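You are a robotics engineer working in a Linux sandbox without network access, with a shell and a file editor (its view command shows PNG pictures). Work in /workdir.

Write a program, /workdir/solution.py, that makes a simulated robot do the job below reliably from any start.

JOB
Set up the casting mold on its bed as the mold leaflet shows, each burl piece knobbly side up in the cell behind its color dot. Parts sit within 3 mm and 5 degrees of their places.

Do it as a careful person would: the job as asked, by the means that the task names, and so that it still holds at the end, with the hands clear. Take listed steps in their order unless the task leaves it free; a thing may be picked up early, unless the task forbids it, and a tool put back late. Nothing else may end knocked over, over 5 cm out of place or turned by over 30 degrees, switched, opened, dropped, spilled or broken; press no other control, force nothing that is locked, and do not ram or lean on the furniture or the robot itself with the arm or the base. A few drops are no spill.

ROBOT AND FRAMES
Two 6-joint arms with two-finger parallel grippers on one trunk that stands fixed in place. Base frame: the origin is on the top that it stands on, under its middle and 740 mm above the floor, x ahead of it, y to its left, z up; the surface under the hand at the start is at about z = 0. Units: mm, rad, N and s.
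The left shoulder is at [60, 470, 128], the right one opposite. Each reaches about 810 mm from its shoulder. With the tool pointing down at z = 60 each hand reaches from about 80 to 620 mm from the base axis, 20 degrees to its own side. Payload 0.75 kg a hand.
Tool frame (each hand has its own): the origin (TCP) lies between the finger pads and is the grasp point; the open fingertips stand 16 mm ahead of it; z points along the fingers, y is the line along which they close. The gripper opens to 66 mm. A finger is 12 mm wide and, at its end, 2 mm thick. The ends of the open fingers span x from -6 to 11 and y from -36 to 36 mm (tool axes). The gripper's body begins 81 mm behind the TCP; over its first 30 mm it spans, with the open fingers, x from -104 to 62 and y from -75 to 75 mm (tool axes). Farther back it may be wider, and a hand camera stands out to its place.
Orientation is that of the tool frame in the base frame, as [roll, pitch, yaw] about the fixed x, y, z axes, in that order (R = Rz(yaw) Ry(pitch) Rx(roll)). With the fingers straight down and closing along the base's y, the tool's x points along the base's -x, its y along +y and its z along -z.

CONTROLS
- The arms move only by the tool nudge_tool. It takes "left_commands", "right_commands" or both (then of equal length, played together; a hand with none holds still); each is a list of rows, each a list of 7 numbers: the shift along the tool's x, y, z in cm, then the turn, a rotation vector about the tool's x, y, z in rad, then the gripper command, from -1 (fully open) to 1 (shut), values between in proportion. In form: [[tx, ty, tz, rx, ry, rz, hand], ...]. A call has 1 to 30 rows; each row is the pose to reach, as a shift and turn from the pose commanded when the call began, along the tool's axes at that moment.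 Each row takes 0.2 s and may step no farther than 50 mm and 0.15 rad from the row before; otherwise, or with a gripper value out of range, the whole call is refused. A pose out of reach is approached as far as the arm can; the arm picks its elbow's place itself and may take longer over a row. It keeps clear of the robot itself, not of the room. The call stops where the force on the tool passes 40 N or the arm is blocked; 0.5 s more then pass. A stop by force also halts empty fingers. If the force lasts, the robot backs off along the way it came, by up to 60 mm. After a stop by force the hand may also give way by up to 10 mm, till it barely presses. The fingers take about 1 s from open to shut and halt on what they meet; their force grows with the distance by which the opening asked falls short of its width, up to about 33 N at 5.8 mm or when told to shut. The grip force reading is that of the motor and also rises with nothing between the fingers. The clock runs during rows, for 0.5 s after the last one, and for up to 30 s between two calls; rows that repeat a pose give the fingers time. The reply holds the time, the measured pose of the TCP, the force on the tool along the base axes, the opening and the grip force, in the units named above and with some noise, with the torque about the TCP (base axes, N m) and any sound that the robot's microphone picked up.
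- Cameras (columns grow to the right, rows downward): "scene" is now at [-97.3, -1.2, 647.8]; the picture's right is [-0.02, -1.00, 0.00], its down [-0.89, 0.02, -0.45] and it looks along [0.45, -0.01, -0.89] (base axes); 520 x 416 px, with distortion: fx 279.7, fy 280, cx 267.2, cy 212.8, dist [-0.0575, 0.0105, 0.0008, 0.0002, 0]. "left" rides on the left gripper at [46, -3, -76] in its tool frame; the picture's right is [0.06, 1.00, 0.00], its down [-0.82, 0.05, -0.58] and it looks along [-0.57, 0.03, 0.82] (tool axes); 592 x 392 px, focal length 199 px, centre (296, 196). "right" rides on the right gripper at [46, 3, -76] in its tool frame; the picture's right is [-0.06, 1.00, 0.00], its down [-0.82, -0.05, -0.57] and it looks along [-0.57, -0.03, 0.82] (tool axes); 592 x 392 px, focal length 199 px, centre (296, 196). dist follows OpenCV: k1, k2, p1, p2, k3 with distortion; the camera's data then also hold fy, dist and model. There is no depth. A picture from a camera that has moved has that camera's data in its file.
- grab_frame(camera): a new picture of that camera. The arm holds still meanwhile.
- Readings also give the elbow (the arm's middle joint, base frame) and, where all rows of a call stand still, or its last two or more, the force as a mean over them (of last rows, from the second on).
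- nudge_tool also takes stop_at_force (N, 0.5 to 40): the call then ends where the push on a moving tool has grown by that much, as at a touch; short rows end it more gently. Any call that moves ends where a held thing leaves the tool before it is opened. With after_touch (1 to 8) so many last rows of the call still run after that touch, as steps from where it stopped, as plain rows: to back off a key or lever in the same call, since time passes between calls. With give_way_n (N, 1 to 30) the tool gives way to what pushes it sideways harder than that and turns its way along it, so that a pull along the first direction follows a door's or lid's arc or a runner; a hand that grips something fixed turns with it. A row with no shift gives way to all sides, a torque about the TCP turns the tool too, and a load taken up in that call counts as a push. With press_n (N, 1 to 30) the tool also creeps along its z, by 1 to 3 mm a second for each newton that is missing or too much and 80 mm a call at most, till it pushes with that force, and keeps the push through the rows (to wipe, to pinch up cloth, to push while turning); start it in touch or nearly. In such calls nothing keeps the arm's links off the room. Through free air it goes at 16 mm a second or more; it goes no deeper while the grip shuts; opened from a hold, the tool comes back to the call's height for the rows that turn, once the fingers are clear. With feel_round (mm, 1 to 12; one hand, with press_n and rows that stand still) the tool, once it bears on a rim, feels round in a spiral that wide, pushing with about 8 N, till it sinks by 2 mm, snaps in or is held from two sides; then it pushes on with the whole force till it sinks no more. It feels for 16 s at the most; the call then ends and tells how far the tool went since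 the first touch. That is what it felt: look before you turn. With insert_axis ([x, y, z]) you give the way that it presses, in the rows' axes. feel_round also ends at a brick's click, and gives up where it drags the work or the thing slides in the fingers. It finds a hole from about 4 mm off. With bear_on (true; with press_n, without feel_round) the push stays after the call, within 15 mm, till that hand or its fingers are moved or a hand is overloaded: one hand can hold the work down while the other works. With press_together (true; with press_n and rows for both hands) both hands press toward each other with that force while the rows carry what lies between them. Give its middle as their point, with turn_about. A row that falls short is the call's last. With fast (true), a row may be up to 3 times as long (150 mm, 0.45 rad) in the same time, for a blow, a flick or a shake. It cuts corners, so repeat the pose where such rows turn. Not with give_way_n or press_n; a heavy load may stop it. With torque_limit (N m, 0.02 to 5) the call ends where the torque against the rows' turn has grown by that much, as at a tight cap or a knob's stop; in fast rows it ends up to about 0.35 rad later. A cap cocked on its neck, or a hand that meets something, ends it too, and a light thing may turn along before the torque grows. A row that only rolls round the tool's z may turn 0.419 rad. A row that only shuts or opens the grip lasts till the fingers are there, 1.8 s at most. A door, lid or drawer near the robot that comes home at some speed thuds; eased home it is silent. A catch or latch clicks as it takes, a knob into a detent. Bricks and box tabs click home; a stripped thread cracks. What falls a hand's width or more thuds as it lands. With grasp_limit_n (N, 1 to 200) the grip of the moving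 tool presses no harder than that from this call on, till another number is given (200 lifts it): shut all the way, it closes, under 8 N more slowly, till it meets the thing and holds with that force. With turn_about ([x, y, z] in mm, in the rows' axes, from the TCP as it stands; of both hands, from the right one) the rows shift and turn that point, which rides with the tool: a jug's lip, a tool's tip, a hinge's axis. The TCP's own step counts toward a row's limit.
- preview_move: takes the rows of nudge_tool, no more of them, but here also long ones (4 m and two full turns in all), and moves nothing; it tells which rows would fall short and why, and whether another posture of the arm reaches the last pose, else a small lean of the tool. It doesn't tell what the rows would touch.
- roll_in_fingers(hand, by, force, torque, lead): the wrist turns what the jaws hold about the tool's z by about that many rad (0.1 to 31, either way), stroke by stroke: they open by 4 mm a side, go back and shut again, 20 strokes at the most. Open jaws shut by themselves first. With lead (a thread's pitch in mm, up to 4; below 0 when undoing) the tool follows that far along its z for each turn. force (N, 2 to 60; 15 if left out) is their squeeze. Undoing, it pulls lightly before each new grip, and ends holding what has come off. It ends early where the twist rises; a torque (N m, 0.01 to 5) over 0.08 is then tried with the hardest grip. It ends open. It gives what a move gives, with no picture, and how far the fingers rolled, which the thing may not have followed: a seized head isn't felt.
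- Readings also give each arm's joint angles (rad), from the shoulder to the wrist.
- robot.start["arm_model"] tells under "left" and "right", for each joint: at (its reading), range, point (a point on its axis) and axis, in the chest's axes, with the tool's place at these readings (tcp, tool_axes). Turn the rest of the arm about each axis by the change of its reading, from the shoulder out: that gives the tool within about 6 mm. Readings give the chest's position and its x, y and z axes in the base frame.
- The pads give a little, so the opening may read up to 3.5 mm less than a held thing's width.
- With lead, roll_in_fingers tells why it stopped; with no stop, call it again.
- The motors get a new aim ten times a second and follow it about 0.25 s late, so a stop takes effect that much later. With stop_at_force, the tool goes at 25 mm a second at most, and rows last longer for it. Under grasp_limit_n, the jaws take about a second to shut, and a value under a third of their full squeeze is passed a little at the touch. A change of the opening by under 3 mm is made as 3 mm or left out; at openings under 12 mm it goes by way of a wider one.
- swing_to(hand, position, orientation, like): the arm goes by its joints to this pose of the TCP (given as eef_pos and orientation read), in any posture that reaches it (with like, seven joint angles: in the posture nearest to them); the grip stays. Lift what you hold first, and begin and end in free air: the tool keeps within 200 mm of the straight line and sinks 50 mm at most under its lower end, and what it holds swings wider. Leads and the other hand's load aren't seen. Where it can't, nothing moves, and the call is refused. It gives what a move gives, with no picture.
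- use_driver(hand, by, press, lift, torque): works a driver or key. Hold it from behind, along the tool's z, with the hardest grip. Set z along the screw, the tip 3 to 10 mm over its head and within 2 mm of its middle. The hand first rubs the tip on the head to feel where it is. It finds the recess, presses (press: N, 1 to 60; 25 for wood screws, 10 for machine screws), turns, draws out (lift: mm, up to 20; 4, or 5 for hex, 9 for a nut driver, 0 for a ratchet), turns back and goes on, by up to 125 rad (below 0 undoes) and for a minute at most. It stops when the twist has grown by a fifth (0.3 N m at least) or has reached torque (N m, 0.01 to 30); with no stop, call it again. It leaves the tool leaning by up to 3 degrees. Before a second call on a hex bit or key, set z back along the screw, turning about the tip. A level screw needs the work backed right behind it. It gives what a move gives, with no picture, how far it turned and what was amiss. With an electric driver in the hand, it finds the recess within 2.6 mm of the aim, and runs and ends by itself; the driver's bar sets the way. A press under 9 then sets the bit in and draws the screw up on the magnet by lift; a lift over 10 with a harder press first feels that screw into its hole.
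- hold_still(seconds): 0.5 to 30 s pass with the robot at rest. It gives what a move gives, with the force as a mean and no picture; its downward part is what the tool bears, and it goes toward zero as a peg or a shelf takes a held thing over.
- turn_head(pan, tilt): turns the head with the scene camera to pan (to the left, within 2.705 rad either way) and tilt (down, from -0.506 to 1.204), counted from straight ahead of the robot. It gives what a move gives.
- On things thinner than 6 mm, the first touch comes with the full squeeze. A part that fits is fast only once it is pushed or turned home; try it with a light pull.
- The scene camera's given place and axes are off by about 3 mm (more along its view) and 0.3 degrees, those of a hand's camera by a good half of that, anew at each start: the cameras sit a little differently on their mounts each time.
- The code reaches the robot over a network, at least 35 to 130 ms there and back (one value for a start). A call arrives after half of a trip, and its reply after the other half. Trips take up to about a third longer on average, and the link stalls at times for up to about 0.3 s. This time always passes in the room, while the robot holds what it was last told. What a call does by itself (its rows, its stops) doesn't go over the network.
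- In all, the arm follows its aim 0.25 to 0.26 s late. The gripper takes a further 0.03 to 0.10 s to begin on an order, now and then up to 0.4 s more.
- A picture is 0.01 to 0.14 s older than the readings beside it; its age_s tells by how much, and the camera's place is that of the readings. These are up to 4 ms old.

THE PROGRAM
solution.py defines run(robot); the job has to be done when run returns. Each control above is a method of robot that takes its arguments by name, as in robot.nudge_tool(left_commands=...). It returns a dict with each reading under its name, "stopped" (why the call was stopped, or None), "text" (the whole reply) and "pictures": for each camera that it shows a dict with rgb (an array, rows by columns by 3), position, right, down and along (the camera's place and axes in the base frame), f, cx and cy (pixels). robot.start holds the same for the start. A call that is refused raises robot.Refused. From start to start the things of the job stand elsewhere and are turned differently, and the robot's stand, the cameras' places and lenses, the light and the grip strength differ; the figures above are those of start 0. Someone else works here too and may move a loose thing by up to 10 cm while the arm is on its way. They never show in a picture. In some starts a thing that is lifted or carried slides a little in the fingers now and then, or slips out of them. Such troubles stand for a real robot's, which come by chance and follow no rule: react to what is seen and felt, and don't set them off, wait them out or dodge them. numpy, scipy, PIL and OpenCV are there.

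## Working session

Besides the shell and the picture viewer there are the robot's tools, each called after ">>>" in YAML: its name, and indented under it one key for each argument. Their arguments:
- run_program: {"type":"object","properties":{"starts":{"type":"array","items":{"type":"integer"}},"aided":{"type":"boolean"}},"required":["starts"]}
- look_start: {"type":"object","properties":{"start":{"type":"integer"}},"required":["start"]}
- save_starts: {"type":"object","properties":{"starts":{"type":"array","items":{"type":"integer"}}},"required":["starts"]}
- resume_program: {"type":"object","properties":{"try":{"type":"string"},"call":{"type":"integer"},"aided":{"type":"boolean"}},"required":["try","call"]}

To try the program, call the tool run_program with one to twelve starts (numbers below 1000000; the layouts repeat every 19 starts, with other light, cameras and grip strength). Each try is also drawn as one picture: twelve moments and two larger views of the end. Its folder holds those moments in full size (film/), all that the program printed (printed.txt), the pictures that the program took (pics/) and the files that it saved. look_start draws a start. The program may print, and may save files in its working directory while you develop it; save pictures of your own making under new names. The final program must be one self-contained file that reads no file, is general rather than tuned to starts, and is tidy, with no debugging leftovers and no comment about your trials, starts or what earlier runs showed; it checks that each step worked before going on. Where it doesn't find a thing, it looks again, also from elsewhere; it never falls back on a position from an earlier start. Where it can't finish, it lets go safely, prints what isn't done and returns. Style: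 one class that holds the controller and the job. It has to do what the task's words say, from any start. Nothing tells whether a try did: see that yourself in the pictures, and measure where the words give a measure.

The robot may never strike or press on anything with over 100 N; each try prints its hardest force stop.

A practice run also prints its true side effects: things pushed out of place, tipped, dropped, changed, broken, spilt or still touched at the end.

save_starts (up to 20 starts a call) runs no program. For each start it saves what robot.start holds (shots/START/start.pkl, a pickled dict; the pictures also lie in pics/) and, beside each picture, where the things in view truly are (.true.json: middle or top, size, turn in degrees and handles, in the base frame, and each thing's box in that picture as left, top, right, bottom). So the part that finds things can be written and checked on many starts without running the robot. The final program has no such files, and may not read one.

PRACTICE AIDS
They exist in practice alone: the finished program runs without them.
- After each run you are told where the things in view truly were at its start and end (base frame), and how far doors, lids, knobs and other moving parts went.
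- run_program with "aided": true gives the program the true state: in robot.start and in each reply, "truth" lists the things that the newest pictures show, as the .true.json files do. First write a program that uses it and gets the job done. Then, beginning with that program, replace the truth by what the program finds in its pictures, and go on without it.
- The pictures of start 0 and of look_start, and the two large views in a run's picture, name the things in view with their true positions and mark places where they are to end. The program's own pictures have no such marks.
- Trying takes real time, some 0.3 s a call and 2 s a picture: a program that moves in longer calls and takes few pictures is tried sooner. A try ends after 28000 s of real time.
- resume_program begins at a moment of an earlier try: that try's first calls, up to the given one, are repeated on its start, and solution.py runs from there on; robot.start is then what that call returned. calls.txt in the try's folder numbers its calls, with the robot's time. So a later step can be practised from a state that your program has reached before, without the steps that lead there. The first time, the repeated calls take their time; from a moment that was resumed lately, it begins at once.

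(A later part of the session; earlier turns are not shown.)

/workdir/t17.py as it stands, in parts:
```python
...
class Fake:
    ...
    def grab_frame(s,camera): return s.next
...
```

>>> resume_program:
  try: "055_start141"
  call: 449

```text
start 141: the program ran to its end; ended at 738 s after 12 calls; force stops 0; side effects: none; picture: runs/060_start141/film.png
truly, at the start (base frame, mm): slotted side wall middle [184.0, 54.0, 23.0], turned 77.0 degrees; red clamp yoke middle [491.0, 306.0, 20.0], turned 163.0 degrees; slotted side wall middle [201.0, 290.0, 23.0], turned -88.0 degrees; red clamp yoke middle [378.0, 263.0, 20.0], turned 92.0 degrees; white mold divider middle [191.0, -227.0, 25.0], turned -101.0 degrees; white mold divider middle [183.0, -270.0, 25.0], turned -101.0 degrees; white mold divider middle [174.0, -313.0, 25.0], turned -101.0 degrees; white mold divider middle [166.0, -356.0, 25.0], turned -101.0 degrees; blue burl piece middle [297.0, -304.0, 17.0], turned -53.0 degrees; orange burl piece middle [319.0, -374.0, 17.0], turned -71.0 degrees; purple burl piece middle [388.0, -226.0, 17.0], turned -71.0 degrees; mold leaflet middle [571.0, -50.0, 133.0], turned -89.0 degrees; divider holder middle [178.0, -291.0, 8.0], turned -101.0 degrees; red rim gasket middle [310.0, -790.0, 5.0], turned -90.0 degrees
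truly, at the end (base frame, mm): slotted side wall middle [351.0, -49.0, 31.0], turned 90.0 degrees; red clamp yoke middle [491.0, 306.0, 20.0], turned 163.0 degrees; slotted side wall middle [269.0, -50.0, 31.0], turned -90.0 degrees; red clamp yoke middle [378.0, 263.0, 20.0], turned 92.0 degrees; white mold divider middle [310.0, -107.0, 34.0], turned 90.0 degrees; white mold divider middle [310.0, -69.0, 34.0], turned 90.0 degrees; white mold divider middle [311.0, -30.0, 34.0], turned 90.0 degrees; white mold divider middle [165.0, -360.0, 25.0], turned -101.0 degrees; blue burl piece middle [297.0, -304.0, 17.0], turned -53.0 degrees; orange burl piece middle [319.0, -374.0, 17.0], turned -71.0 degrees; purple burl piece middle [388.0, -226.0, 17.0], turned -71.0 degrees; divider holder middle [178.0, -295.0, 8.0], turned -101.0 degrees; small steel washer middle [245.0, 505.0, 21.0], turned -90.0 degrees; small steel washer middle [245.0, 565.0, 21.0], turned -90.0 degrees; red exhaust valve middle [303.0, 485.0, 17.0], turned -90.0 degrees; short green vane middle [303.0, 530.0, 20.0], turned 0.0 degrees
start [165.5, -355.2, 95.3] [3.131, -0.459, 2.92] [0.452, -0.339, 0.0, 2.457, 0.295, 1.393, 0.569] [0.8, 0.5, 4.4] []
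move 0 0 -3 [174.9, -360.4, 117.1] [3.141, -0.477, 2.913] [0.41, -0.342, 0.0, 2.384, 0.279, 1.497, 0.562] [0.8, 0.5, -5.0] []
move 0 0 3 [164.7, -356.1, 95.0] [3.128, -0.459, 2.922] [0.449, -0.342, 0.0, 2.463, 0.295, 1.393, 0.564] [0.9, -0.8, 3.8] []
move 0 0 3 [162.7, -355.3, 92.0] [3.128, -0.459, 2.922] [0.456, -0.34, 0.0, 2.471, 0.298, 1.379, 0.565] [0.5, -0.2, 4.5] ["arm can: row 1 (row 1: the arm would meet the robot's body; short by 6.0 mm and 0.0 rad)"]
move 0 0 -6 [185.7, -363.6, 140.8] [3.14, -0.478, 2.913] [0.377, -0.351, 0.0, 2.304, 0.267, 1.59, 0.557] [0.7, 1.5, -4.7] []
move 0 0 3 [177.1, -360.2, 117.7] [3.131, -0.462, 2.92] [0.408, -0.351, 0.0, 2.382, 0.276, 1.489, 0.555] [2.0, 0.8, 2.9] []
move 0 0 3 [162.8, -356.0, 91.3] [3.128, -0.459, 2.92] [0.454, -0.339, 0.0, 2.473, 0.298, 1.377, 0.564] [1.0, 0.0, 3.6] []
move 0 0 0 [162.6, -356.1, 91.1] [3.129, -0.461, 2.92] [0.454, -0.339, 0.0, 2.475, 0.298, 1.375, 0.564] [0.7, 0.5, 3.3] []
move 0 0 -6 [186.6, -361.5, 140.2] [3.14, -0.477, 2.915] [0.386, -0.344, 0.0, 2.3, 0.269, 1.585, 0.56] [0.3, 1.4, -4.9] []
move 0 0 3 [177.0, -358.7, 117.3] [3.133, -0.464, 2.92] [0.415, -0.344, 0.0, 2.381, 0.279, 1.487, 0.56] [4.4, 1.3, 1.8] []
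move 2 0 3 [148.7, -352.9, 100.1] [3.135, -0.464, 2.918] [0.501, -0.393, 0.0, 2.485, 0.311, 1.414, 0.618] [5.6, 1.9, 1.7] []
move -2 0 -6 [186.9, -361.9, 142.4] [3.133, -0.468, 2.917] [0.382, -0.356, 0.0, 2.3, 0.269, 1.585, 0.56] [-4.3, -0.4, -2.6] []
move 0 0 3 [178.7, -358.9, 118.3] [3.13, -0.459, 2.92] [0.41, -0.346, 0.0, 2.377, 0.278, 1.487, 0.559] [1.5, 0.1, 2.7] []
```

```bash
cd /workdir && cat pl.py mont.py; cat runs/055_start137/printed.txt; python pl.py 055_start137 890 1100; sed -n 900,1100p runs/055_start137/calls.txt | awk '{printf "%s:%s%s ", $1,$2,($4=="nudge_tool"?"":"*")} END{print ""}'
```

```text
"""pl.py RUN a b : list the pictures of a run with call, time and camera place"""
import sys,glob,json,os,numpy as np
run,a,b=sys.argv[1],int(sys.argv[2]),int(sys.argv[3])
G=[(int(l.split()[0]),l.split()[1]) for l in open(f'runs/{run}/calls.txt') if 'grab_frame' in l]
F=[f for f in sorted(glob.glob(f'runs/{run}/pics/*.json'),key=lambda f:int(os.path.basename(f).split('_')[0])) if not os.path.basename(f).startswith('000')]
print(len(G),len(F))
for (n,t),f in zip(G,F):
    if a<=n<=b:
        j=json.load(open(f)); print(n,t,os.path.basename(f)[:-5],np.round(j['position']).astype(int),np.round(j['along'],2),np.round(j['right'],2))
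import sys
from PIL import Image, ImageDraw
def mont(files,out,cols=3,scale=1):
    ims=[Image.open(f).convert('RGB') for f in files]
    w=max(i.width for i in ims); h=max(i.height for i in ims)
    w=int(w*scale);h=int(h*scale)
    W=Image.new('RGB',(w*cols,h*((len(ims)+cols-1)//cols)))
    for k,i in enumerate(ims):
        i=i.resize((int(i.width*scale),int(i.height*scale)),Image.LANCZOS)
        ImageDraw.Draw(i).text((3,3),files[k].split('/')[-1],fill=(255,255,0))
        W.paste(i,(w*(k%cols),h*(k//cols)))
    W.save(out)
if __name__=='__main__':
    mont(sys.argv[4:],sys.argv[1],int(sys.argv[2]),float(sys.argv[3]))
Trouble: the right arm stopped: stopped in row 7 (right hand): the held thing left the tool; the commanded pose is now the measured one
Trouble: the right arm stopped: stopped in row 4 (right hand): the held thing left the tool; the commanded pose is now the measured one
Trouble: the right yoke is not in its seat
Trouble: out of place: divider 1, divider 2, divider 3, divider 4, left yoke
Trouble: out of place: near wall
Trouble: out of place: far wall
Trouble: the fingers missed the yoke
Trouble: out of place: blue burl piece, orange burl piece, purple burl piece
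Trouble: the fingers met something at the wall
Trouble: there is no way to move the burl
Trouble: there is no way to move the burl
Trouble: the wall is not as it was seen
Trouble: the fingers met something at the divider
Trouble: the wall is not as it was seen
Trouble: the fingers met something at the burl
Trouble: the yoke is not where it was seen
Trouble: the fingers met something at the wall
Trouble: the fingers met something at the burl
Trouble: the fingers met something at the wall
Trouble: the fingers met something at the burl
Trouble: the fingers met something at the burl
Trouble: the fingers met something at the wall
Trouble: the fingers met something at the wall
Trouble: the fingers met something at the burl
Not done: near wall, far wall, divider 1, divider 2, divider 3, divider 4, blue burl piece, orange burl piece, purple burl piece, left yoke, right yoke
163 163
926 1480.4 989_right [ 156 -106  168] [ 0.91 -0.03 -0.41] [0.05 1.   0.05]
929 1482.6 992_right [156 -64 153] [ 0.91 -0.03 -0.41] [0.05 1.   0.04]
933 1490.0 996_scene [-94   0 651] [ 0.5  -0.   -0.87] [-0. -1.  0.]
936 1495.0 999_left [194  46 199] [ 0.6   0.03 -0.8 ] [-0.01  1.    0.02]
940 1504.3 1003_right [191 -42 197] [ 0.6  -0.04 -0.8 ] [ 0.05  1.   -0.02]
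944 1513.5 1007_left [239  46 191] [ 0.38 -0.59 -0.71] [0.86 0.51 0.04]
948 1523.2 1011_right [236 -45 187] [ 0.39  0.59 -0.71] [-0.84  0.54 -0.02]
952 1531.1 1015_scene [-94   0 651] [ 0.5  -0.   -0.87] [-0. -1.  0.]
955 1536.7 1018_left [193  47 200] [ 0.6   0.02 -0.8 ] [-0.02  1.    0.01]
959 1545.8 1022_right [192 -44 197] [ 0.59 -0.04 -0.8 ] [ 0.04  1.   -0.01]
963 1554.7 1026_left [239  47 192] [ 0.38 -0.59 -0.71] [0.86 0.51 0.04]
967 1564.2 1030_right [237 -44 188] [ 0.39  0.59 -0.71] [-0.84  0.54 -0.02]
971 1571.9 1034_scene [-94   0 651] [ 0.5  -0.   -0.87] [-0. -1.  0.]
974 1577.9 1037_left [193  46 202] [ 0.6   0.02 -0.8 ] [-0.01  1.    0.02]
978 1586.8 1041_right [190 -42 199] [ 0.6  -0.04 -0.8 ] [ 0.05  1.   -0.02]
982 1595.8 1045_left [238  48 192] [ 0.38 -0.6  -0.71] [0.86 0.51 0.03]
986 1605.1 1049_right [236 -45 188] [ 0.4   0.59 -0.7 ] [-0.84  0.54 -0.02]
990 1612.9 1053_scene [-94   0 651] [ 0.5  -0.   -0.87] [-0. -1.  0.]
993 1618.9 1056_left [194  46 202] [ 0.6   0.02 -0.8 ] [-0.01  1.    0.01]
997 1628.1 1060_right [138   1 180] [ 0.6  -0.04 -0.8 ] [ 0.04  1.   -0.02]
1021 1670.8 1084_scene [-94   0 651] [ 0.5  -0.   -0.87] [-0. -1.  0.]
1025 1680.0 1088_left [190   9 184] [ 0.6   0.02 -0.8 ] [-0.01  1.    0.02]
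1028 1683.3 1091_left [198  28 194] [ 0.56 -0.17 -0.81] [-0.12  0.95 -0.29]
1043 1707.7 1106_scene [-94   0 651] [ 0.5  -0.   -0.87] [-0. -1.  0.]
1047 1716.4 1110_left [192  46 200] [ 0.6   0.02 -0.8 ] [-0.01  1.    0.02]
1051 1725.3 1114_right [192 -42 197] [ 0.6  -0.04 -0.8 ] [ 0.05  1.   -0.01]
1055 1734.3 1118_left [238  47 192] [ 0.38 -0.6  -0.71] [0.86 0.51 0.03]
1059 1743.8 1122_right [237 -46 189] [ 0.39  0.59 -0.7 ] [-0.84  0.53 -0.02]
1063 1751.7 1126_scene [-94   0 651] [ 0.5  -0.   -0.87] [-0. -1.  0.]
1067 1761.8 1130_right [220 -80 179] [ 0.01 -0.58 -0.81] [ 1.   -0.01  0.02]
1071 1772.0 1134_right [ 217 -213  136] [ 0.01  0.9  -0.43] [-1.    0.02  0.01]
1082 1787.6 1145_scene [-94   0 651] [ 0.5  -0.   -0.87] [-0. -1.  0.]
1086 1797.0 1149_right [188 -16 181] [ 0.59 -0.03 -0.81] [ 0.04  1.   -0.01]
1090 1805.1 1153_scene [-94   0 651] [ 0.5  -0.   -0.87] [-0. -1.  0.]
1093 1812.8 1156_left [198  12 178] [ 0.73 -0.03 -0.68] [0.05 1.   0.02]
1096 1815.3 1159_left [188  12 178] [ 0.72 -0.01 -0.69] [0.05 1.   0.04]
900:1435.5 901:1437.1 902:1438.7 903:1440.3 904:1441.9 905:1445.3 906:1446.9 907:1450.3 908:1453.7 909:1455.3 910:1456.9 911:1458.5 912:1460.1 913:1461.7 914:1463.3 915:1465.3 916:1467.5 917:1469.7 918:1471.3 919:1472.1 920:1473.3 921:1474.9 922:1476.5 923:1477.5 924:1478.3 925:1480.3 926:1480.4* 927:1481.7 928:1482.5 929:1482.6* 930:1485.2 931:1488.8 932:1489.9* 933:1490.0* 934:1494.1 935:1494.9 936:1495.0* 937:1499.6 938:1503.4 939:1504.2 940:1504.3* 941:1508.6 942:1512.6 943:1513.4 944:1513.5* 945:1518.3 946:1522.3 947:1523.1 948:1523.2* 949:1525.9 950:1529.9 951:1531.0* 952:1531.1* 953:1535.8 954:1536.6 955:1536.7* 956:1540.9 957:1544.7 958:1545.7 959:1545.8* 960:1549.8 961:1553.8 962:1554.6 963:1554.7* 964:1559.3 965:1563.3 966:1564.1 967:1564.2*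 968:1566.7 969:1570.8 970:1571.8* 971:1571.9* 972:1577.0 973:1577.8 974:1577.9* 975:1582.1 976:1585.9 977:1586.7 978:1586.8* 979:1590.8 980:1594.9 981:1595.7 982:1595.8* 983:1600.2 984:1604.2 985:1605.0 986:1605.1* 987:1607.7 988:1611.7 989:1612.8* 990:1612.9* 991:1618.0 992:1618.8 993:1618.9* 994:1623.2 995:1627.2 996:1628.0 997:1628.1* 998:1634.1 999:1637.5 1000:1638.5 1001:1640.3 1002:1641.9 1003:1643.5 1004:1645.1 1005:1646.7 1006:1648.3 1007:1649.9 1008:1651.5 1009:1653.1 1010:1654.7 1011:1656.3 1012:1657.5 1013:1658.7 1014:1660.1 1015:1661.5 1016:1662.8 1017:1664.2 1018:1665.6 1019:1669.6 1020:1670.7* 1021:1670.8* 1022:1677.1 1023:1678.1 1024:1679.9 1025:1680.0* 1026:1682.4 1027:1683.2 1028:1683.3* 1029:1685.5 1030:1686.4 1031:1688.0 1032:1689.6 1033:1691.1 1034:1692.7 1035:1694.3 1036:1695.9 1037:1697.5 1038:1699.0 1039:1700.3 1040:1702.7 1041:1706.5 1042:1707.6* 1043:1707.7* 1044:1713.8 1045:1714.6 1046:1716.2 1047:1716.4* 1048:1720.5 1049:1724.3 1050:1725.2 1051:1725.3* 1052:1729.4 1053:1733.4 1054:1734.2 1055:1734.3* 1056:1738.9 1057:1742.9 1058:1743.7 1059:1743.8* 1060:1746.5 1061:1750.5 1062:1751.6* 1063:1751.7* 1064:1758.3 1065:1760.9 1066:1761.7 1067:1761.8* 1068:1770.1 1069:1770.9 1070:1771.9 1071:1772.0* 1072:1774.8 1073:1775.6 1074:1776.4 1075:1777.2 1076:1778.0 1077:1778.8 1078:1780.0 1079:1782.4 1080:1786.4 1081:1787.5* 1082:1787.6* 1083:1794.7 1084:1795.5 1085:1796.9 1086:1797.0* 1087:1799.9 1088:1803.9 1089:1805.0* 1090:1805.1* 1091:1812.0 1092:1812.8 1093:1812.8* 1094:1814.4 1095:1815.2 1096:1815.3* 1097:1816.8 1098:1817.8 1099:1819.4 1100:1821.0 
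```

```bash
cd /workdir && python pl.py 055_start137 800 930 | cut -c1-100; P=runs/055_start137/pics; ls $P | grep png | sort -n | sed -n '95,112p' | tr '\n' ' '; python mont.py tmp/m.png 2 1.3 $P/932_right.png $P/938_right.png $P/989_right.png $P/992_right.png $P/999_left.png $P/1003_right.png
```

```text
163 163
849 1351.8 910_left [271 111 226] [-0.32 -0.   -0.95] [-0.   -1.    0.01]
853 1364.3 914_right [345  -6 139] [ 0.36  0.84 -0.42] [-0.92  0.39 -0.  ]
855 1365.7 916_right [343  -6 113] [ 0.35  0.83 -0.43] [-0.92  0.39  0.  ]
871 1391.2 932_right [158 -75 164] [ 0.91  0.05 -0.41] [0.03 0.98 0.2 ]
877 1398.6 938_right [156 -74 144] [ 0.91  0.05 -0.4 ] [0.03 0.98 0.19]
926 1480.4 989_right [ 156 -106  168] [ 0.91 -0.03 -0.41] [0.05 1.   0.05]
929 1482.6 992_right [156 -64 153] [ 0.91 -0.03 -0.41] [0.05 1.   0.04]
1011_right.png 1015_scene.png 1018_left.png 1022_right.png 1026_left.png 1030_right.png 1034_scene.png 1037_left.png 1041_right.png 1045_left.png 1049_right.png 1053_scene.png 1056_left.png 1060_right.png 1084_scene.png 1088_left.png 1091_left.png 1106_scene.png 
```

View /workdir/tmp/m.png

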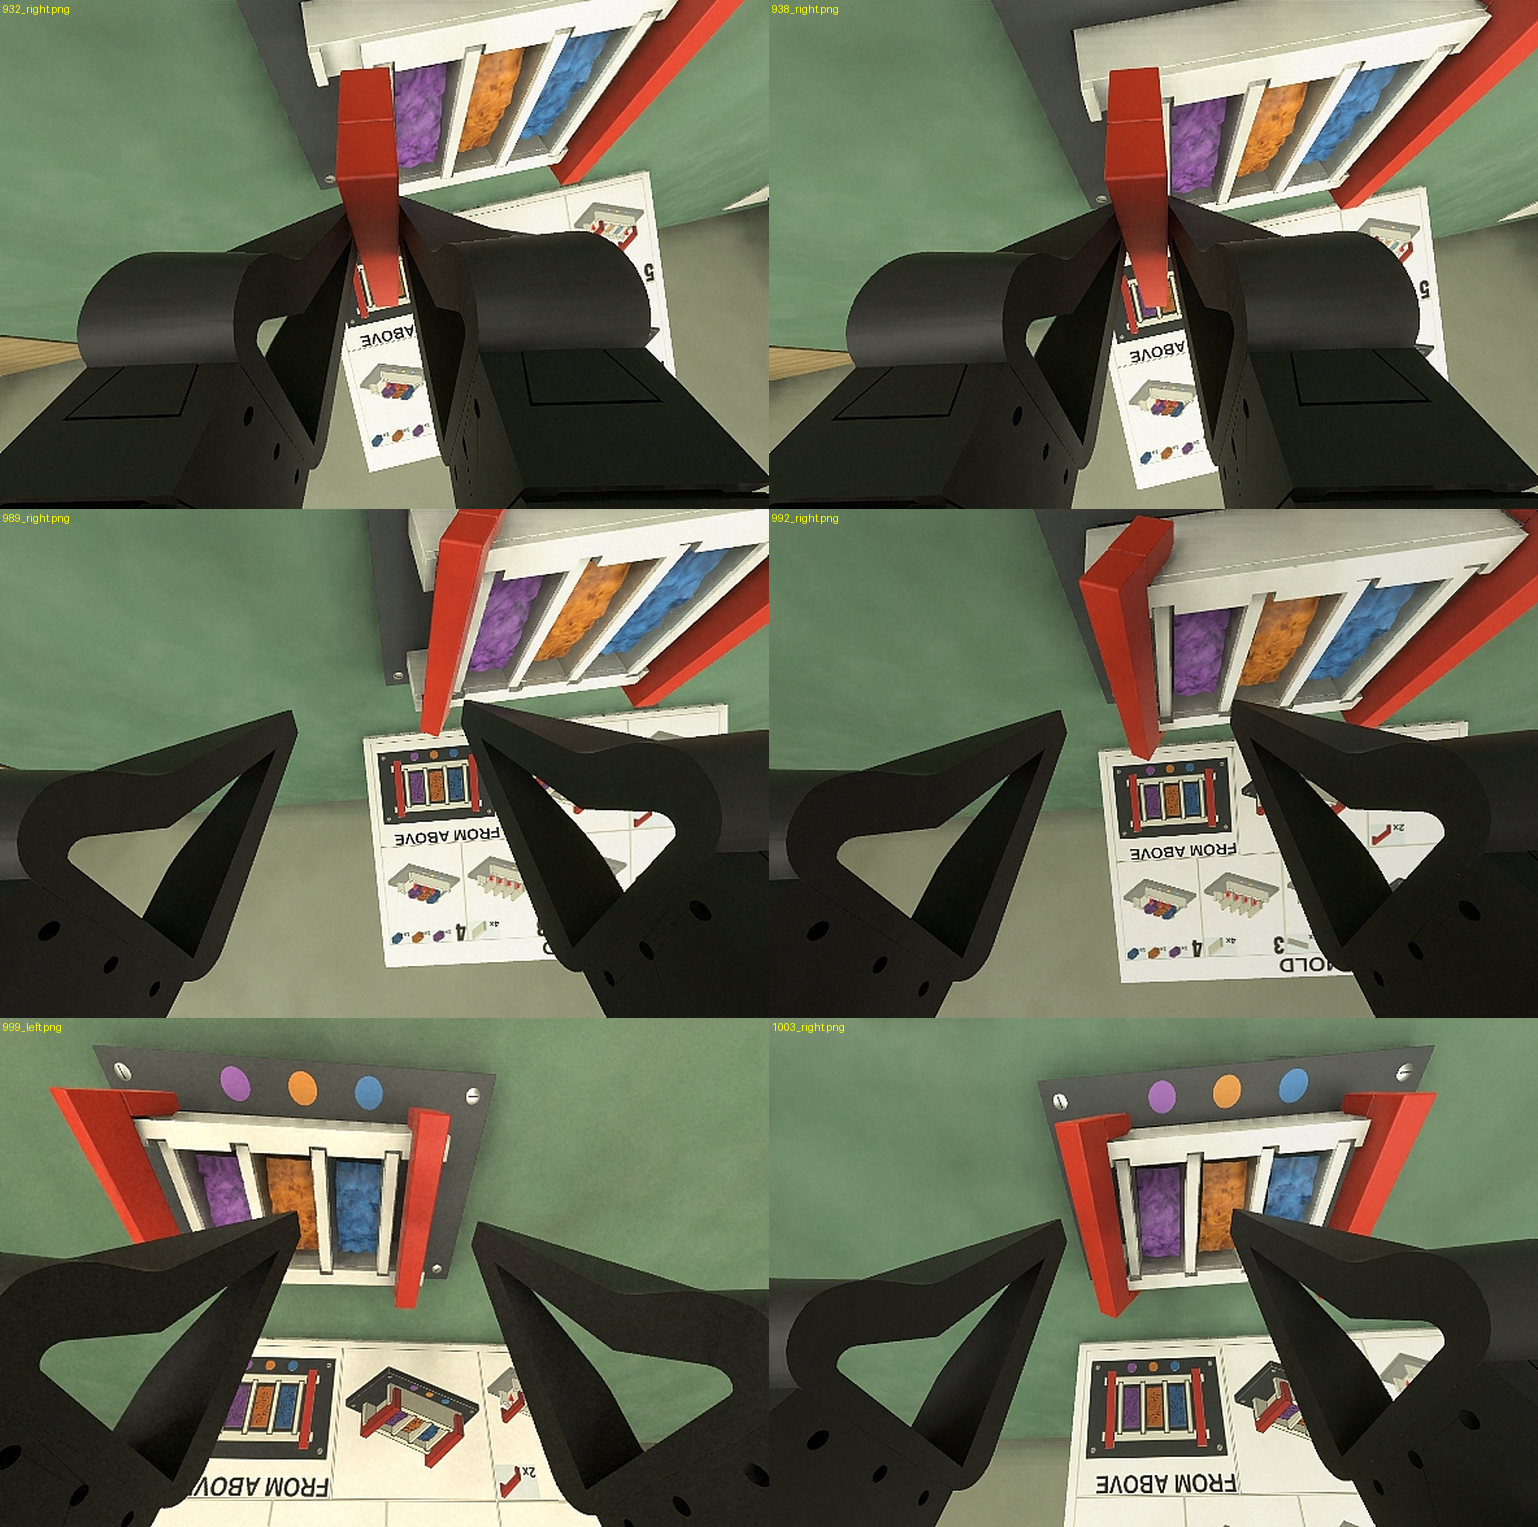

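```bash
cd /workdir && cat > solution.py <<'EOF'
def run(robot):
    for cam in ('scene', 'right'):
        r = robot.grab_frame(camera=cam)
        for t in r.get('truth', []):
            if any(k in t['name'] for k in ('wall', 'yoke', 'divider', 'burl')): print(cam, t['name'], t.get('centre'), t.get('yaw'), t.get('tilt'))
EOF
```

```text
(no output)
```

>>> resume_program:
  try: "055_start137"
  call: 929
  aided: true

```text
start 137: the program ran to its end; ended at 1483 s after 2 calls; force stops 0; side effects: none; picture: runs/061_start137/film.png
truly, at the start (base frame, mm): slotted side wall middle [257.0, 218.0, 23.0], turned -79.0 degrees; red clamp yoke middle [487.0, 367.0, 20.0], turned -46.0 degrees; slotted side wall middle [139.0, 72.0, 23.0], turned -109.0 degrees; red clamp yoke middle [384.0, 81.0, 20.0], turned 159.0 degrees; white mold divider middle [102.0, -56.0, 25.0], turned -87.0 degrees; white mold divider middle [105.0, -100.0, 25.0], turned -87.0 degrees; white mold divider middle [107.0, -144.0, 25.0], turned -87.0 degrees; white mold divider middle [110.0, -188.0, 25.0], turned -87.0 degrees; blue burl piece middle [402.0, -266.0, 17.0], turned -87.0 degrees; orange burl piece middle [210.0, -369.0, 17.0], turned 146.0 degrees; purple burl piece middle [360.0, -114.0, 17.0], turned 143.0 degrees; mold leaflet middle [523.0, 66.0, 133.0], turned -90.0 degrees; divider holder middle [106.0, -122.0, 8.0], turned -87.0 degrees
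truly, at the end (base frame, mm): slotted side wall middle [219.0, -5.0, 34.0], turned -90.0 degrees; red clamp yoke middle [260.0, 68.0, 47.0], turned 89.0 degrees; slotted side wall middle [301.0, -6.0, 34.0], turned 90.0 degrees; red clamp yoke middle [260.0, -72.0, 56.0], turned 89.0 degrees; white mold divider middle [260.0, 14.0, 34.0], turned 89.0 degrees; white mold divider middle [260.0, 51.0, 34.0], turned 89.0 degrees; white mold divider middle [261.0, -24.0, 34.0], turned -91.0 degrees; white mold divider middle [261.0, -62.0, 34.0], turned 89.0 degrees; blue burl piece middle [259.0, 34.0, 31.0], turned 89.0 degrees; orange burl piece middle [259.0, -5.0, 31.0], turned -91.0 degrees; purple burl piece middle [260.0, -43.0, 31.0], turned 89.0 degrees; white oil strainer middle [253.0, 490.0, 21.0], turned -90.0 degrees; red exhaust valve middle [253.0, 535.0, 17.0], turned -90.0 degrees; small steel washer middle [195.0, 555.0, 21.0], turned -90.0 degrees; short green vane middle [253.0, 580.0, 20.0], turned 0.0 degrees; divider holder middle [106.0, -126.0, 8.0], turned -86.0 degrees
scene slotted side wall [219.0, -5.0, 34.0] -90.0 2
scene red clamp yoke [260.0, 68.0, 47.0] 89.0 2
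scene slotted side wall [301.0, -6.0, 34.0] 90.0 2
scene red clamp yoke [260.0, -72.0, 56.0] 89.0 28
scene white mold divider [260.0, 14.0, 34.0] 89.0 1
scene white mold divider [260.0, 51.0, 34.0] 89.0 1
scene white mold divider [261.0, -24.0, 34.0] -91.0 1
scene white mold divider [261.0, -62.0, 34.0] 89.0 1
scene blue burl piece [259.0, 34.0, 31.0] 89.0 0
scene orange burl piece [259.0, -5.0, 31.0] -91.0 0
scene purple burl piece [260.0, -43.0, 31.0] 89.0 0
scene divider holder [106.0, -126.0, 8.0] -86.0 0
right slotted side wall [219.0, -5.0, 34.0] -90.0 2
right red clamp yoke [260.0, 68.0, 47.0] 89.0 2
right slotted side wall [301.0, -6.0, 34.0] 90.0 2
right red clamp yoke [260.0, -72.0, 56.0] 89.0 28
right white mold divider [260.0, 14.0, 34.0] 89.0 1
right white mold divider [260.0, 51.0, 34.0] 89.0 1
right white mold divider [261.0, -24.0, 34.0] -91.0 1
right white mold divider [261.0, -62.0, 34.0] 89.0 1
right blue burl piece [259.0, 34.0, 31.0] 89.0 0
right orange burl piece [259.0, -5.0, 31.0] -91.0 0
right purple burl piece [260.0, -43.0, 31.0] 89.0 0
right divider holder [106.0, -126.0, 8.0] -86.0 0
```

```bash
cd /workdir && sed -n 853,930p runs/055_start137/calls.txt | awk '{if(p)printf "%s:%.1f%s ", $1,$2-p,($4=="nudge_tool"?"":"*"); p=$2} END{print ""}'; cat > solution.py <<'EOF'
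def run(robot):
    s = robot.start
    print('HAND', s['right_eef_pos'], s['right_orientation'], s['right_wrist_force'], s['right_moment'], s['right_finger_gap'], s['right_joint angles'])
    r = robot.grab_frame(camera='right')
    robot.grab_frame(camera='scene')
    for t in r.get('truth', []):
        if any(k in t['name'] for k in ('wall', 'yoke')): print(t['name'], t.get('centre'), t.get('yaw'), t.get('tilt'))
EOF
```

```text
854:1.4 855:0.0* 856:1.8 857:0.8 858:1.6 859:1.6 860:1.6 861:1.6 862:1.6 863:1.6 864:1.6 865:1.6 866:1.4 867:1.4 868:2.2 869:4.0 870:1.0 871:0.1* 872:1.0 873:1.5 874:1.6 875:1.6 876:1.6 877:0.1* 878:1.8 879:1.6 880:1.6 881:1.6 882:1.6 883:1.6 884:1.6 885:1.6 886:1.6 887:1.6 888:1.6 889:1.6 890:1.5 891:1.6 892:1.6 893:1.6 894:1.6 895:1.6 896:1.6 897:1.7 898:1.5 899:1.7 900:1.5 901:1.6 902:1.6 903:1.6 904:1.6 905:3.4 906:1.6 907:3.4 908:3.4 909:1.6 910:1.6 911:1.6 912:1.6 913:1.6 914:1.6 915:2.0 916:2.2 917:2.2 918:1.6 919:0.8 920:1.2 921:1.6 922:1.6 923:1.0 924:0.8 925:2.0 926:0.1* 927:1.3 928:0.8 929:0.1* 930:2.6 
```

>>> resume_program:
  try: "055_start137"
  call: 908
  aided: true

```text
start 137: the program ran to its end; ended at 1454 s after 2 calls; force stops 0; side effects: cm yoke1 is still touched; picture: runs/062_start137/film.png
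truly, at the start (base frame, mm): slotted side wall middle [257.0, 218.0, 23.0], turned -79.0 degrees; red clamp yoke middle [487.0, 367.0, 20.0], turned -46.0 degrees; slotted side wall middle [139.0, 72.0, 23.0], turned -109.0 degrees; red clamp yoke middle [384.0, 81.0, 20.0], turned 159.0 degrees; white mold divider middle [102.0, -56.0, 25.0], turned -87.0 degrees; white mold divider middle [105.0, -100.0, 25.0], turned -87.0 degrees; white mold divider middle [107.0, -144.0, 25.0], turned -87.0 degrees; white mold divider middle [110.0, -188.0, 25.0], turned -87.0 degrees; blue burl piece middle [402.0, -266.0, 17.0], turned -87.0 degrees; orange burl piece middle [210.0, -369.0, 17.0], turned 146.0 degrees; purple burl piece middle [360.0, -114.0, 17.0], turned 143.0 degrees; mold leaflet middle [523.0, 66.0, 133.0], turned -90.0 degrees; divider holder middle [106.0, -122.0, 8.0], turned -87.0 degrees
truly, at the end (base frame, mm): slotted side wall middle [219.0, 0.0, 31.0], turned -90.0 degrees; red clamp yoke middle [260.0, 73.0, 47.0], turned 89.0 degrees; slotted side wall middle [301.0, 0.0, 31.0], turned 90.0 degrees; red clamp yoke middle [259.0, -73.0, 50.0], turned 90.0 degrees; white mold divider middle [261.0, 19.0, 34.0], turned 90.0 degrees; white mold divider middle [261.0, 57.0, 34.0], turned 90.0 degrees; white mold divider middle [260.0, -19.0, 34.0], turned -90.0 degrees; white mold divider middle [260.0, -57.0, 34.0], turned 90.0 degrees; blue burl piece middle [259.0, 39.0, 31.0], turned 88.0 degrees; orange burl piece middle [259.0, -1.0, 31.0], turned -91.0 degrees; purple burl piece middle [260.0, -38.0, 31.0], turned 89.0 degrees; white oil strainer middle [253.0, 490.0, 21.0], turned -90.0 degrees; divider holder middle [106.0,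 -126.0, 8.0], turned -86.0 degrees; red exhaust valve middle [253.0, 535.0, 17.0], turned -90.0 degrees; small steel washer middle [195.0, 555.0, 21.0], turned -90.0 degrees; short green vane middle [253.0, 580.0, 20.0], turned 0.0 degrees
HAND [237.0, -70.1, 65.7] [2.953, 0.532, 3.075] [2.2, 4.5, 0.6] [0.14, 0.11, 0.04] 12.9 [1.37, 0.243, 0.0, 1.932, -0.702, 0.813, 1.838]
slotted side wall [219.0, 0.0, 31.0] -90.0 0
red clamp yoke [260.0, 73.0, 47.0] 89.0 0
slotted side wall [301.0, 0.0, 31.0] 90.0 0
red clamp yoke [259.0, -73.0, 50.0] 90.0 9
```

>>> resume_program:
  try: "055_start137"
  call: 913
  aided: true

```text
start 137: the program ran to its end; ended at 1462 s after 2 calls; force stops 0; side effects: cm yoke1 is still touched; picture: runs/063_start137/film.png
truly, at the start (base frame, mm): slotted side wall middle [257.0, 218.0, 23.0], turned -79.0 degrees; red clamp yoke middle [487.0, 367.0, 20.0], turned -46.0 degrees; slotted side wall middle [139.0, 72.0, 23.0], turned -109.0 degrees; red clamp yoke middle [384.0, 81.0, 20.0], turned 159.0 degrees; white mold divider middle [102.0, -56.0, 25.0], turned -87.0 degrees; white mold divider middle [105.0, -100.0, 25.0], turned -87.0 degrees; white mold divider middle [107.0, -144.0, 25.0], turned -87.0 degrees; white mold divider middle [110.0, -188.0, 25.0], turned -87.0 degrees; blue burl piece middle [402.0, -266.0, 17.0], turned -87.0 degrees; orange burl piece middle [210.0, -369.0, 17.0], turned 146.0 degrees; purple burl piece middle [360.0, -114.0, 17.0], turned 143.0 degrees; mold leaflet middle [523.0, 66.0, 133.0], turned -90.0 degrees; divider holder middle [106.0, -122.0, 8.0], turned -87.0 degrees
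truly, at the end (base frame, mm): slotted side wall middle [219.0, 0.0, 31.0], turned -90.0 degrees; red clamp yoke middle [260.0, 73.0, 47.0], turned 90.0 degrees; slotted side wall middle [301.0, 0.0, 31.0], turned 90.0 degrees; red clamp yoke middle [259.0, -73.0, 48.0], turned 90.0 degrees; white mold divider middle [261.0, 19.0, 34.0], turned 90.0 degrees; white mold divider middle [261.0, 57.0, 34.0], turned 90.0 degrees; white mold divider middle [260.0, -19.0, 34.0], turned -90.0 degrees; white mold divider middle [260.0, -57.0, 34.0], turned 90.0 degrees; blue burl piece middle [259.0, 39.0, 31.0], turned 88.0 degrees; orange burl piece middle [259.0, -1.0, 31.0], turned -91.0 degrees; purple burl piece middle [260.0, -38.0, 31.0], turned 89.0 degrees; white oil strainer middle [253.0, 490.0, 21.0], turned -90.0 degrees; divider holder middle [106.0, -126.0, 8.0], turned -86.0 degrees; red exhaust valve middle [253.0, 535.0, 17.0], turned -90.0 degrees; small steel washer middle [195.0, 555.0, 21.0], turned -90.0 degrees; short green vane middle [253.0, 580.0, 20.0], turned 0.0 degrees
HAND [236.8, -70.1, 64.2] [2.95, 0.537, 3.075] [0.1, -1.6, 6.2] [-0.1, 0.17, -0.06] 12.9 [1.374, 0.244, 0.0, 1.937, -0.716, 0.805, 1.854]
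slotted side wall [219.0, 0.0, 31.0] -90.0 0
red clamp yoke [260.0, 73.0, 47.0] 90.0 0
slotted side wall [301.0, 0.0, 31.0] 90.0 0
red clamp yoke [259.0, -73.0, 48.0] 90.0 10
```

>>> resume_program:
  try: "055_start137"
  call: 916
  aided: true

```text
start 137: the program ran to its end; ended at 1468 s after 2 calls; force stops 0; side effects: cm yoke1 is still touched; picture: runs/064_start137/film.png
truly, at the start (base frame, mm): slotted side wall middle [257.0, 218.0, 23.0], turned -79.0 degrees; red clamp yoke middle [487.0, 367.0, 20.0], turned -46.0 degrees; slotted side wall middle [139.0, 72.0, 23.0], turned -109.0 degrees; red clamp yoke middle [384.0, 81.0, 20.0], turned 159.0 degrees; white mold divider middle [102.0, -56.0, 25.0], turned -87.0 degrees; white mold divider middle [105.0, -100.0, 25.0], turned -87.0 degrees; white mold divider middle [107.0, -144.0, 25.0], turned -87.0 degrees; white mold divider middle [110.0, -188.0, 25.0], turned -87.0 degrees; blue burl piece middle [402.0, -266.0, 17.0], turned -87.0 degrees; orange burl piece middle [210.0, -369.0, 17.0], turned 146.0 degrees; purple burl piece middle [360.0, -114.0, 17.0], turned 143.0 degrees; mold leaflet middle [523.0, 66.0, 133.0], turned -90.0 degrees; divider holder middle [106.0, -122.0, 8.0], turned -87.0 degrees
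truly, at the end (base frame, mm): slotted side wall middle [219.0, 0.0, 31.0], turned -90.0 degrees; red clamp yoke middle [260.0, 73.0, 47.0], turned 90.0 degrees; slotted side wall middle [301.0, 0.0, 31.0], turned 90.0 degrees; red clamp yoke middle [259.0, -73.0, 48.0], turned 90.0 degrees; white mold divider middle [260.0, 19.0, 34.0], turned 90.0 degrees; white mold divider middle [260.0, 57.0, 34.0], turned 90.0 degrees; white mold divider middle [260.0, -19.0, 34.0], turned -90.0 degrees; white mold divider middle [260.0, -57.0, 34.0], turned 90.0 degrees; blue burl piece middle [259.0, 39.0, 31.0], turned 88.0 degrees; orange burl piece middle [259.0, -1.0, 31.0], turned -91.0 degrees; purple burl piece middle [260.0, -38.0, 31.0], turned 89.0 degrees; white oil strainer middle [253.0, 490.0, 21.0], turned -90.0 degrees; divider holder middle [106.0, -126.0, 8.0], turned -86.0 degrees; red exhaust valve middle [253.0, 535.0, 17.0], turned -90.0 degrees; small steel washer middle [195.0, 555.0, 21.0], turned -90.0 degrees; short green vane middle [253.0, 580.0, 20.0], turned 0.0 degrees
HAND [237.0, -69.4, 63.6] [3.056, 0.541, 3.126] [-0.6, -5.7, 6.7] [0.11, 0.12, 0.18] 12.9 [1.381, 0.284, 0.0, 1.868, -0.67, 0.909, 1.772]
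slotted side wall [219.0, 0.0, 31.0] -90.0 0
red clamp yoke [260.0, 73.0, 47.0] 90.0 0
slotted side wall [301.0, 0.0, 31.0] 90.0 0
red clamp yoke [259.0, -73.0, 48.0] 90.0 4
```

>>> resume_program:
  try: "055_start137"
  call: 920
  aided: true

```text
start 137: the program ran to its end; ended at 1474 s after 2 calls; force stops 0; side effects: cm yoke1 is still touched; cm divider3 is still touched; picture: runs/065_start137/film.png
truly, at the start (base frame, mm): slotted side wall middle [257.0, 218.0, 23.0], turned -79.0 degrees; red clamp yoke middle [487.0, 367.0, 20.0], turned -46.0 degrees; slotted side wall middle [139.0, 72.0, 23.0], turned -109.0 degrees; red clamp yoke middle [384.0, 81.0, 20.0], turned 159.0 degrees; white mold divider middle [102.0, -56.0, 25.0], turned -87.0 degrees; white mold divider middle [105.0, -100.0, 25.0], turned -87.0 degrees; white mold divider middle [107.0, -144.0, 25.0], turned -87.0 degrees; white mold divider middle [110.0, -188.0, 25.0], turned -87.0 degrees; blue burl piece middle [402.0, -266.0, 17.0], turned -87.0 degrees; orange burl piece middle [210.0, -369.0, 17.0], turned 146.0 degrees; purple burl piece middle [360.0, -114.0, 17.0], turned 143.0 degrees; mold leaflet middle [523.0, 66.0, 133.0], turned -90.0 degrees; divider holder middle [106.0, -122.0, 8.0], turned -87.0 degrees
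truly, at the end (base frame, mm): slotted side wall middle [219.0, 1.0, 31.0], turned -90.0 degrees; red clamp yoke middle [261.0, 74.0, 47.0], turned 89.0 degrees; slotted side wall middle [301.0, 0.0, 31.0], turned 90.0 degrees; red clamp yoke middle [260.0, -73.0, 48.0], turned 90.0 degrees; white mold divider middle [260.0, 19.0, 34.0], turned 90.0 degrees; white mold divider middle [260.0, 57.0, 34.0], turned 90.0 degrees; white mold divider middle [260.0, -19.0, 34.0], turned -90.0 degrees; white mold divider middle [261.0, -56.0, 34.0], turned 89.0 degrees; blue burl piece middle [259.0, 39.0, 31.0], turned 88.0 degrees; orange burl piece middle [259.0, -1.0, 31.0], turned -91.0 degrees; purple burl piece middle [260.0, -38.0, 31.0], turned 89.0 degrees; white oil strainer middle [253.0, 490.0, 21.0], turned -90.0 degrees; divider holder middle [106.0, -126.0, 8.0], turned -86.0 degrees; red exhaust valve middle [253.0, 535.0, 17.0], turned -90.0 degrees; small steel washer middle [195.0, 555.0, 21.0], turned -90.0 degrees; short green vane middle [253.0, 580.0, 20.0], turned 0.0 degrees
HAND [238.4, -70.6, 63.8] [-3.128, 0.539, -3.112] [-0.6, -3.9, 5.0] [0.16, 0.21, 0.25] 18.5 [1.382, 0.323, 0.0, 1.805, -0.639, 1.005, 1.705]
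slotted side wall [219.0, 1.0, 31.0] -90.0 0
red clamp yoke [261.0, 74.0, 47.0] 89.0 0
slotted side wall [301.0, 0.0, 31.0] 90.0 0
red clamp yoke [260.0, -73.0, 48.0] 90.0 0
```

>>> resume_program:
  try: "055_start137"
  call: 921
  aided: true

```text
start 137: the program ran to its end; ended at 1475 s after 2 calls; force stops 0; side effects: cm yoke1 is still touched; cm divider3 is still touched; picture: runs/066_start137/film.png
truly, at the start (base frame, mm): slotted side wall middle [257.0, 218.0, 23.0], turned -79.0 degrees; red clamp yoke middle [487.0, 367.0, 20.0], turned -46.0 degrees; slotted side wall middle [139.0, 72.0, 23.0], turned -109.0 degrees; red clamp yoke middle [384.0, 81.0, 20.0], turned 159.0 degrees; white mold divider middle [102.0, -56.0, 25.0], turned -87.0 degrees; white mold divider middle [105.0, -100.0, 25.0], turned -87.0 degrees; white mold divider middle [107.0, -144.0, 25.0], turned -87.0 degrees; white mold divider middle [110.0, -188.0, 25.0], turned -87.0 degrees; blue burl piece middle [402.0, -266.0, 17.0], turned -87.0 degrees; orange burl piece middle [210.0, -369.0, 17.0], turned 146.0 degrees; purple burl piece middle [360.0, -114.0, 17.0], turned 143.0 degrees; mold leaflet middle [523.0, 66.0, 133.0], turned -90.0 degrees; divider holder middle [106.0, -122.0, 8.0], turned -87.0 degrees
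truly, at the end (base frame, mm): slotted side wall middle [219.0, 0.0, 38.0], turned -91.0 degrees; red clamp yoke middle [261.0, 74.0, 48.0], turned 89.0 degrees; slotted side wall middle [301.0, -1.0, 37.0], turned 89.0 degrees; red clamp yoke middle [258.0, -72.0, 59.0], turned 89.0 degrees; white mold divider middle [260.0, 19.0, 34.0], turned 89.0 degrees; white mold divider middle [260.0, 57.0, 34.0], turned 89.0 degrees; white mold divider middle [260.0, -20.0, 34.0], turned -91.0 degrees; white mold divider middle [259.0, -57.0, 45.0], turned 89.0 degrees; blue burl piece middle [259.0, 39.0, 31.0], turned 89.0 degrees; orange burl piece middle [259.0, -1.0, 31.0], turned -91.0 degrees; purple burl piece middle [260.0, -38.0, 31.0], turned 89.0 degrees; white oil strainer middle [253.0, 490.0, 21.0], turned -90.0 degrees; red exhaust valve middle [253.0, 535.0, 17.0], turned -90.0 degrees; divider holder middle [106.0, -126.0, 8.0], turned -86.0 degrees; small steel washer middle [195.0, 555.0, 21.0], turned -90.0 degrees; short green vane middle [253.0, 580.0, 20.0], turned 0.0 degrees
HAND [237.1, -69.9, 75.5] [-3.126, 0.534, -3.103] [0.5, 4.1, -6.6] [-0.21, -0.09, 0.07] 19.9 [1.384, 0.304, 0.0, 1.789, -0.62, 1.031, 1.67]
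slotted side wall [219.0, 0.0, 38.0] -91.0 4
red clamp yoke [261.0, 74.0, 48.0] 89.0 4
slotted side wall [301.0, -1.0, 37.0] 89.0 4
red clamp yoke [258.0, -72.0, 59.0] 89.0 4
```

```bash
cd /workdir; grep -n "YOKE\b\|YOKE_\|WALL_HEIGHT\|BED_TOP\|DIVIDER =\|NOTCH\|SLOT_X" src/a_vision.py | head -30; grep -h -A3 "grip .* of 1[234]\b" runs/05[36]*/dbg.txt runs/04[67]*/dbg.txt | grep "grip" | awk '{print $5}' | sort -n | uniq -c | tr '\n' ';'
```

```text
76:MAT_TOP, HOLDER_FLOOR, HOLDER_TOP, GROOVE_FLOOR, BED_TOP = 1.1, 5, 15, 8.4, 14.1
77:WALL_Y, SLOT_X, CELL_X, NOTCH_X = 41, (-57, -19, 19, 57), (-38, 0, 38), 73
78:WALL_HEIGHT, NOTCH_FLOOR, YOKE_LEG = 46, 41, 23
138:    boxes += [(-110, 110, *land, MAT_TOP, BED_TOP) for land in lands]
139:    boxes += [(*end, -75, 70, MAT_TOP, BED_TOP) for end in ((-110, -85.5), (85.5, 110))]
146:    inner, outer = NOTCH_X - 7.5, NOTCH_X + 7.5
147:    cuts = [-85, -outer, -inner, *(x + s for x in SLOT_X for s in (-4.5, 4.5)), inner, outer, 85]
148:    boxes = [(*land, -6, 6, 0, WALL_HEIGHT) for land in np.reshape(cuts, (-1, 2))]
149:    boxes += [(-inner, inner, -6, 2, 0, WALL_HEIGHT), (-85, -inner, -6, 6, 0, NOTCH_FLOOR),
150:              (inner, 85, -6, 6, 0, NOTCH_FLOOR)]
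155:DIVIDER = make_shape('divider', WHITE, [(-38.5, 38.5, -4, 4, 0, 39)], steps=(2, .5, 2),
157:YOKE = make_shape('yoke', RED, [(-57, 57, -6.8, 6.8, YOKE_LEG, 40), (-57, -48, -6.8, 6.8, 0, 40),
494:    floor = floor_at(at_height(view, seeds, height + BED_TOP))
496:    lopsided = shape is YOKE and rest is LYING
520:    seeds = seeds[at_height(view, seeds, BED_TOP)[:, 0] > 120]
529:        dots = project(view, carry(found, [(x, y, BED_TOP) for x, y, _, _ in BED.dots]))[0]
      4 |;      2 10.9;      8 11.0;     16 11.1;     49 11.2;      6 11.3;      2 11.5;      5 12.7;     20 12.8;     35 12.9;     23 13.0;      2 13.1;      2 25.0;
```

```bash
cd /workdir && cat t58.py; cat replay.py | head -60; grep -h "plan yoke" runs/05[36]*/dbg.txt runs/04[67]*/dbg.txt | grep -o "lean -\?[0-9]*" | sort | uniq -c
```

```text
"""t58.py RUN N : replay with the run's own harness up to call N; pickles the job state"""
import pickle, importlib.util, sys, os
def job(run,upto):
    start, log = pickle.load(open(f'/workdir/runs/{run}/log.pkl', 'rb'))
    spec = importlib.util.spec_from_file_location('old', f'/workdir/runs/{run}/solution.py'); m = importlib.util.module_from_spec(spec); spec.loader.exec_module(m)
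    class End(BaseException): pass
    class Fake:
        class Refused(Exception): pass
        def __init__(s): s.start = start; s.n = 0
        def __getattr__(s, name):
            def call(**kw):
                if s.n >= upto or log[s.n][0] != name: raise End
                s.n += 1; return log[s.n - 1][2]
            return call
    m._log = m._overlay = lambda *a, **k: None
    J=[]; init=m._Dev.__init__
    def f(s,r): init(s,r); J.append(s)
    m._Dev.__init__=f
    cwd=os.getcwd(); os.chdir('/workdir/tmp')
    try: m.run(Fake())
    except End: pass
    os.chdir(cwd)
    return m,J[0]
"""replay.py RUN : rerun that run's own solution.py on its log; dump cases (one per picture use) to tmp/cases_RUN.pkl"""
import sys, os, pickle, importlib.util, numpy as np, tempfile, copy
def cases(run):
    out = f'/workdir/tmp/cases_{run}.pkl'
    if os.path.exists(out): return pickle.load(open(out, 'rb'))
    start, log = pickle.load(open(f'/workdir/runs/{run}/log.pkl', 'rb'))
    spec = importlib.util.spec_from_file_location('old', f'/workdir/runs/{run}/solution.py'); m = importlib.util.module_from_spec(spec); spec.loader.exec_module(m)
    class End(BaseException): pass
    class Fake:
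        class Refused(Exception): pass
        def __init__(s): s.start = start; s.n = 0; s.t = 0; s.truth = None
        def __getattr__(s, name):
            def call(**kw):
                if s.n >= len(log) or log[s.n][0] != name: raise End
                s.n += 1; return log[s.n - 1][2]
            return call
    f = Fake(); res = []
    def snap(job, what, view, part, arm=None, **k):
        res.append(dict(what=what, n=f.n, picture=log[f.n - 1][2]['pictures'], camera=view.camera.copy(), clear=view.clear > .5, index=[i for i, p in enumerate(job.parts) if p is part][0],
            poses=[None if p.pose is None else p.pose.copy() for p in job.parts], bed=job.bed.pose, tool=arm and arm.tool.copy(), hold=arm and arm.hold.copy(), truth=log[f.n - 1][2].get('truth'), **k))
    m._log = m._overlay = lambda *a, **k: None
    class J(m._Dev):
        def measure_held(s, arm, view, *a, **k):
            snap(s, 'held', view, arm.held, arm); return super().measure_held(arm, view, *a, **k)
        def identify(s, view, part, *a, **k):
            snap(s, 'id', view, part); return super().identify(view, part, *a, **k)
        def look(s, arm, *a, **k):
            v = super().look(arm, *a, **k); snap(s, 'look', v, s.parts[0], seated=[q.seat and q.seat.name for q in s.parts]); return v
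        def is_seated(s, view, part, seat, *a, **k):
            snap(s, 'seat', view, part, seat=seat.pose); return super().is_seated(view, part, seat, *a, **k)
    try: J(f).run()
    except End: pass
    print(run, 'replayed', f.n, 'of', len(log)); pickle.dump(res, open(out, 'wb')); return res
def restore(M, c):
    """A job of module M in the state of a case: (job, view, part, arm)."""
    R = M.Record; job = M.MoldSetter.__new__(M.MoldSetter)
    job.bed = R(shape=M.BED, pose=c["bed"]); job.seats = job.make_seats(job.bed); job.leaflets = []
    job.parts = [R(shape=s, pose=p, guesses=[], eye=np.array([-97, 0, 648.]), seat=None) for s, p in zip([M.WALL] * 2 + [M.DIVIDER] * 4 + list(M.BURLS.values()) + [M.YOKE] * 2, c['poses'])]
    view = M.make_view(next(iter(c['picture'].values()))); view.camera = c['camera'].copy(); view.clear = np.float32(c['clear'])
    part = job.parts[c['index']]
    return job, view, part, R(held=part, tool=c['tool'], hold=c['hold'])
if __name__ == '__main__':
    for r in sys.argv[1:]: print(len(cases(r)))
      3 lean -12
     11 lean -24
     68 lean 0
     25 lean 10
     33 lean 20
     38 lean 30
```

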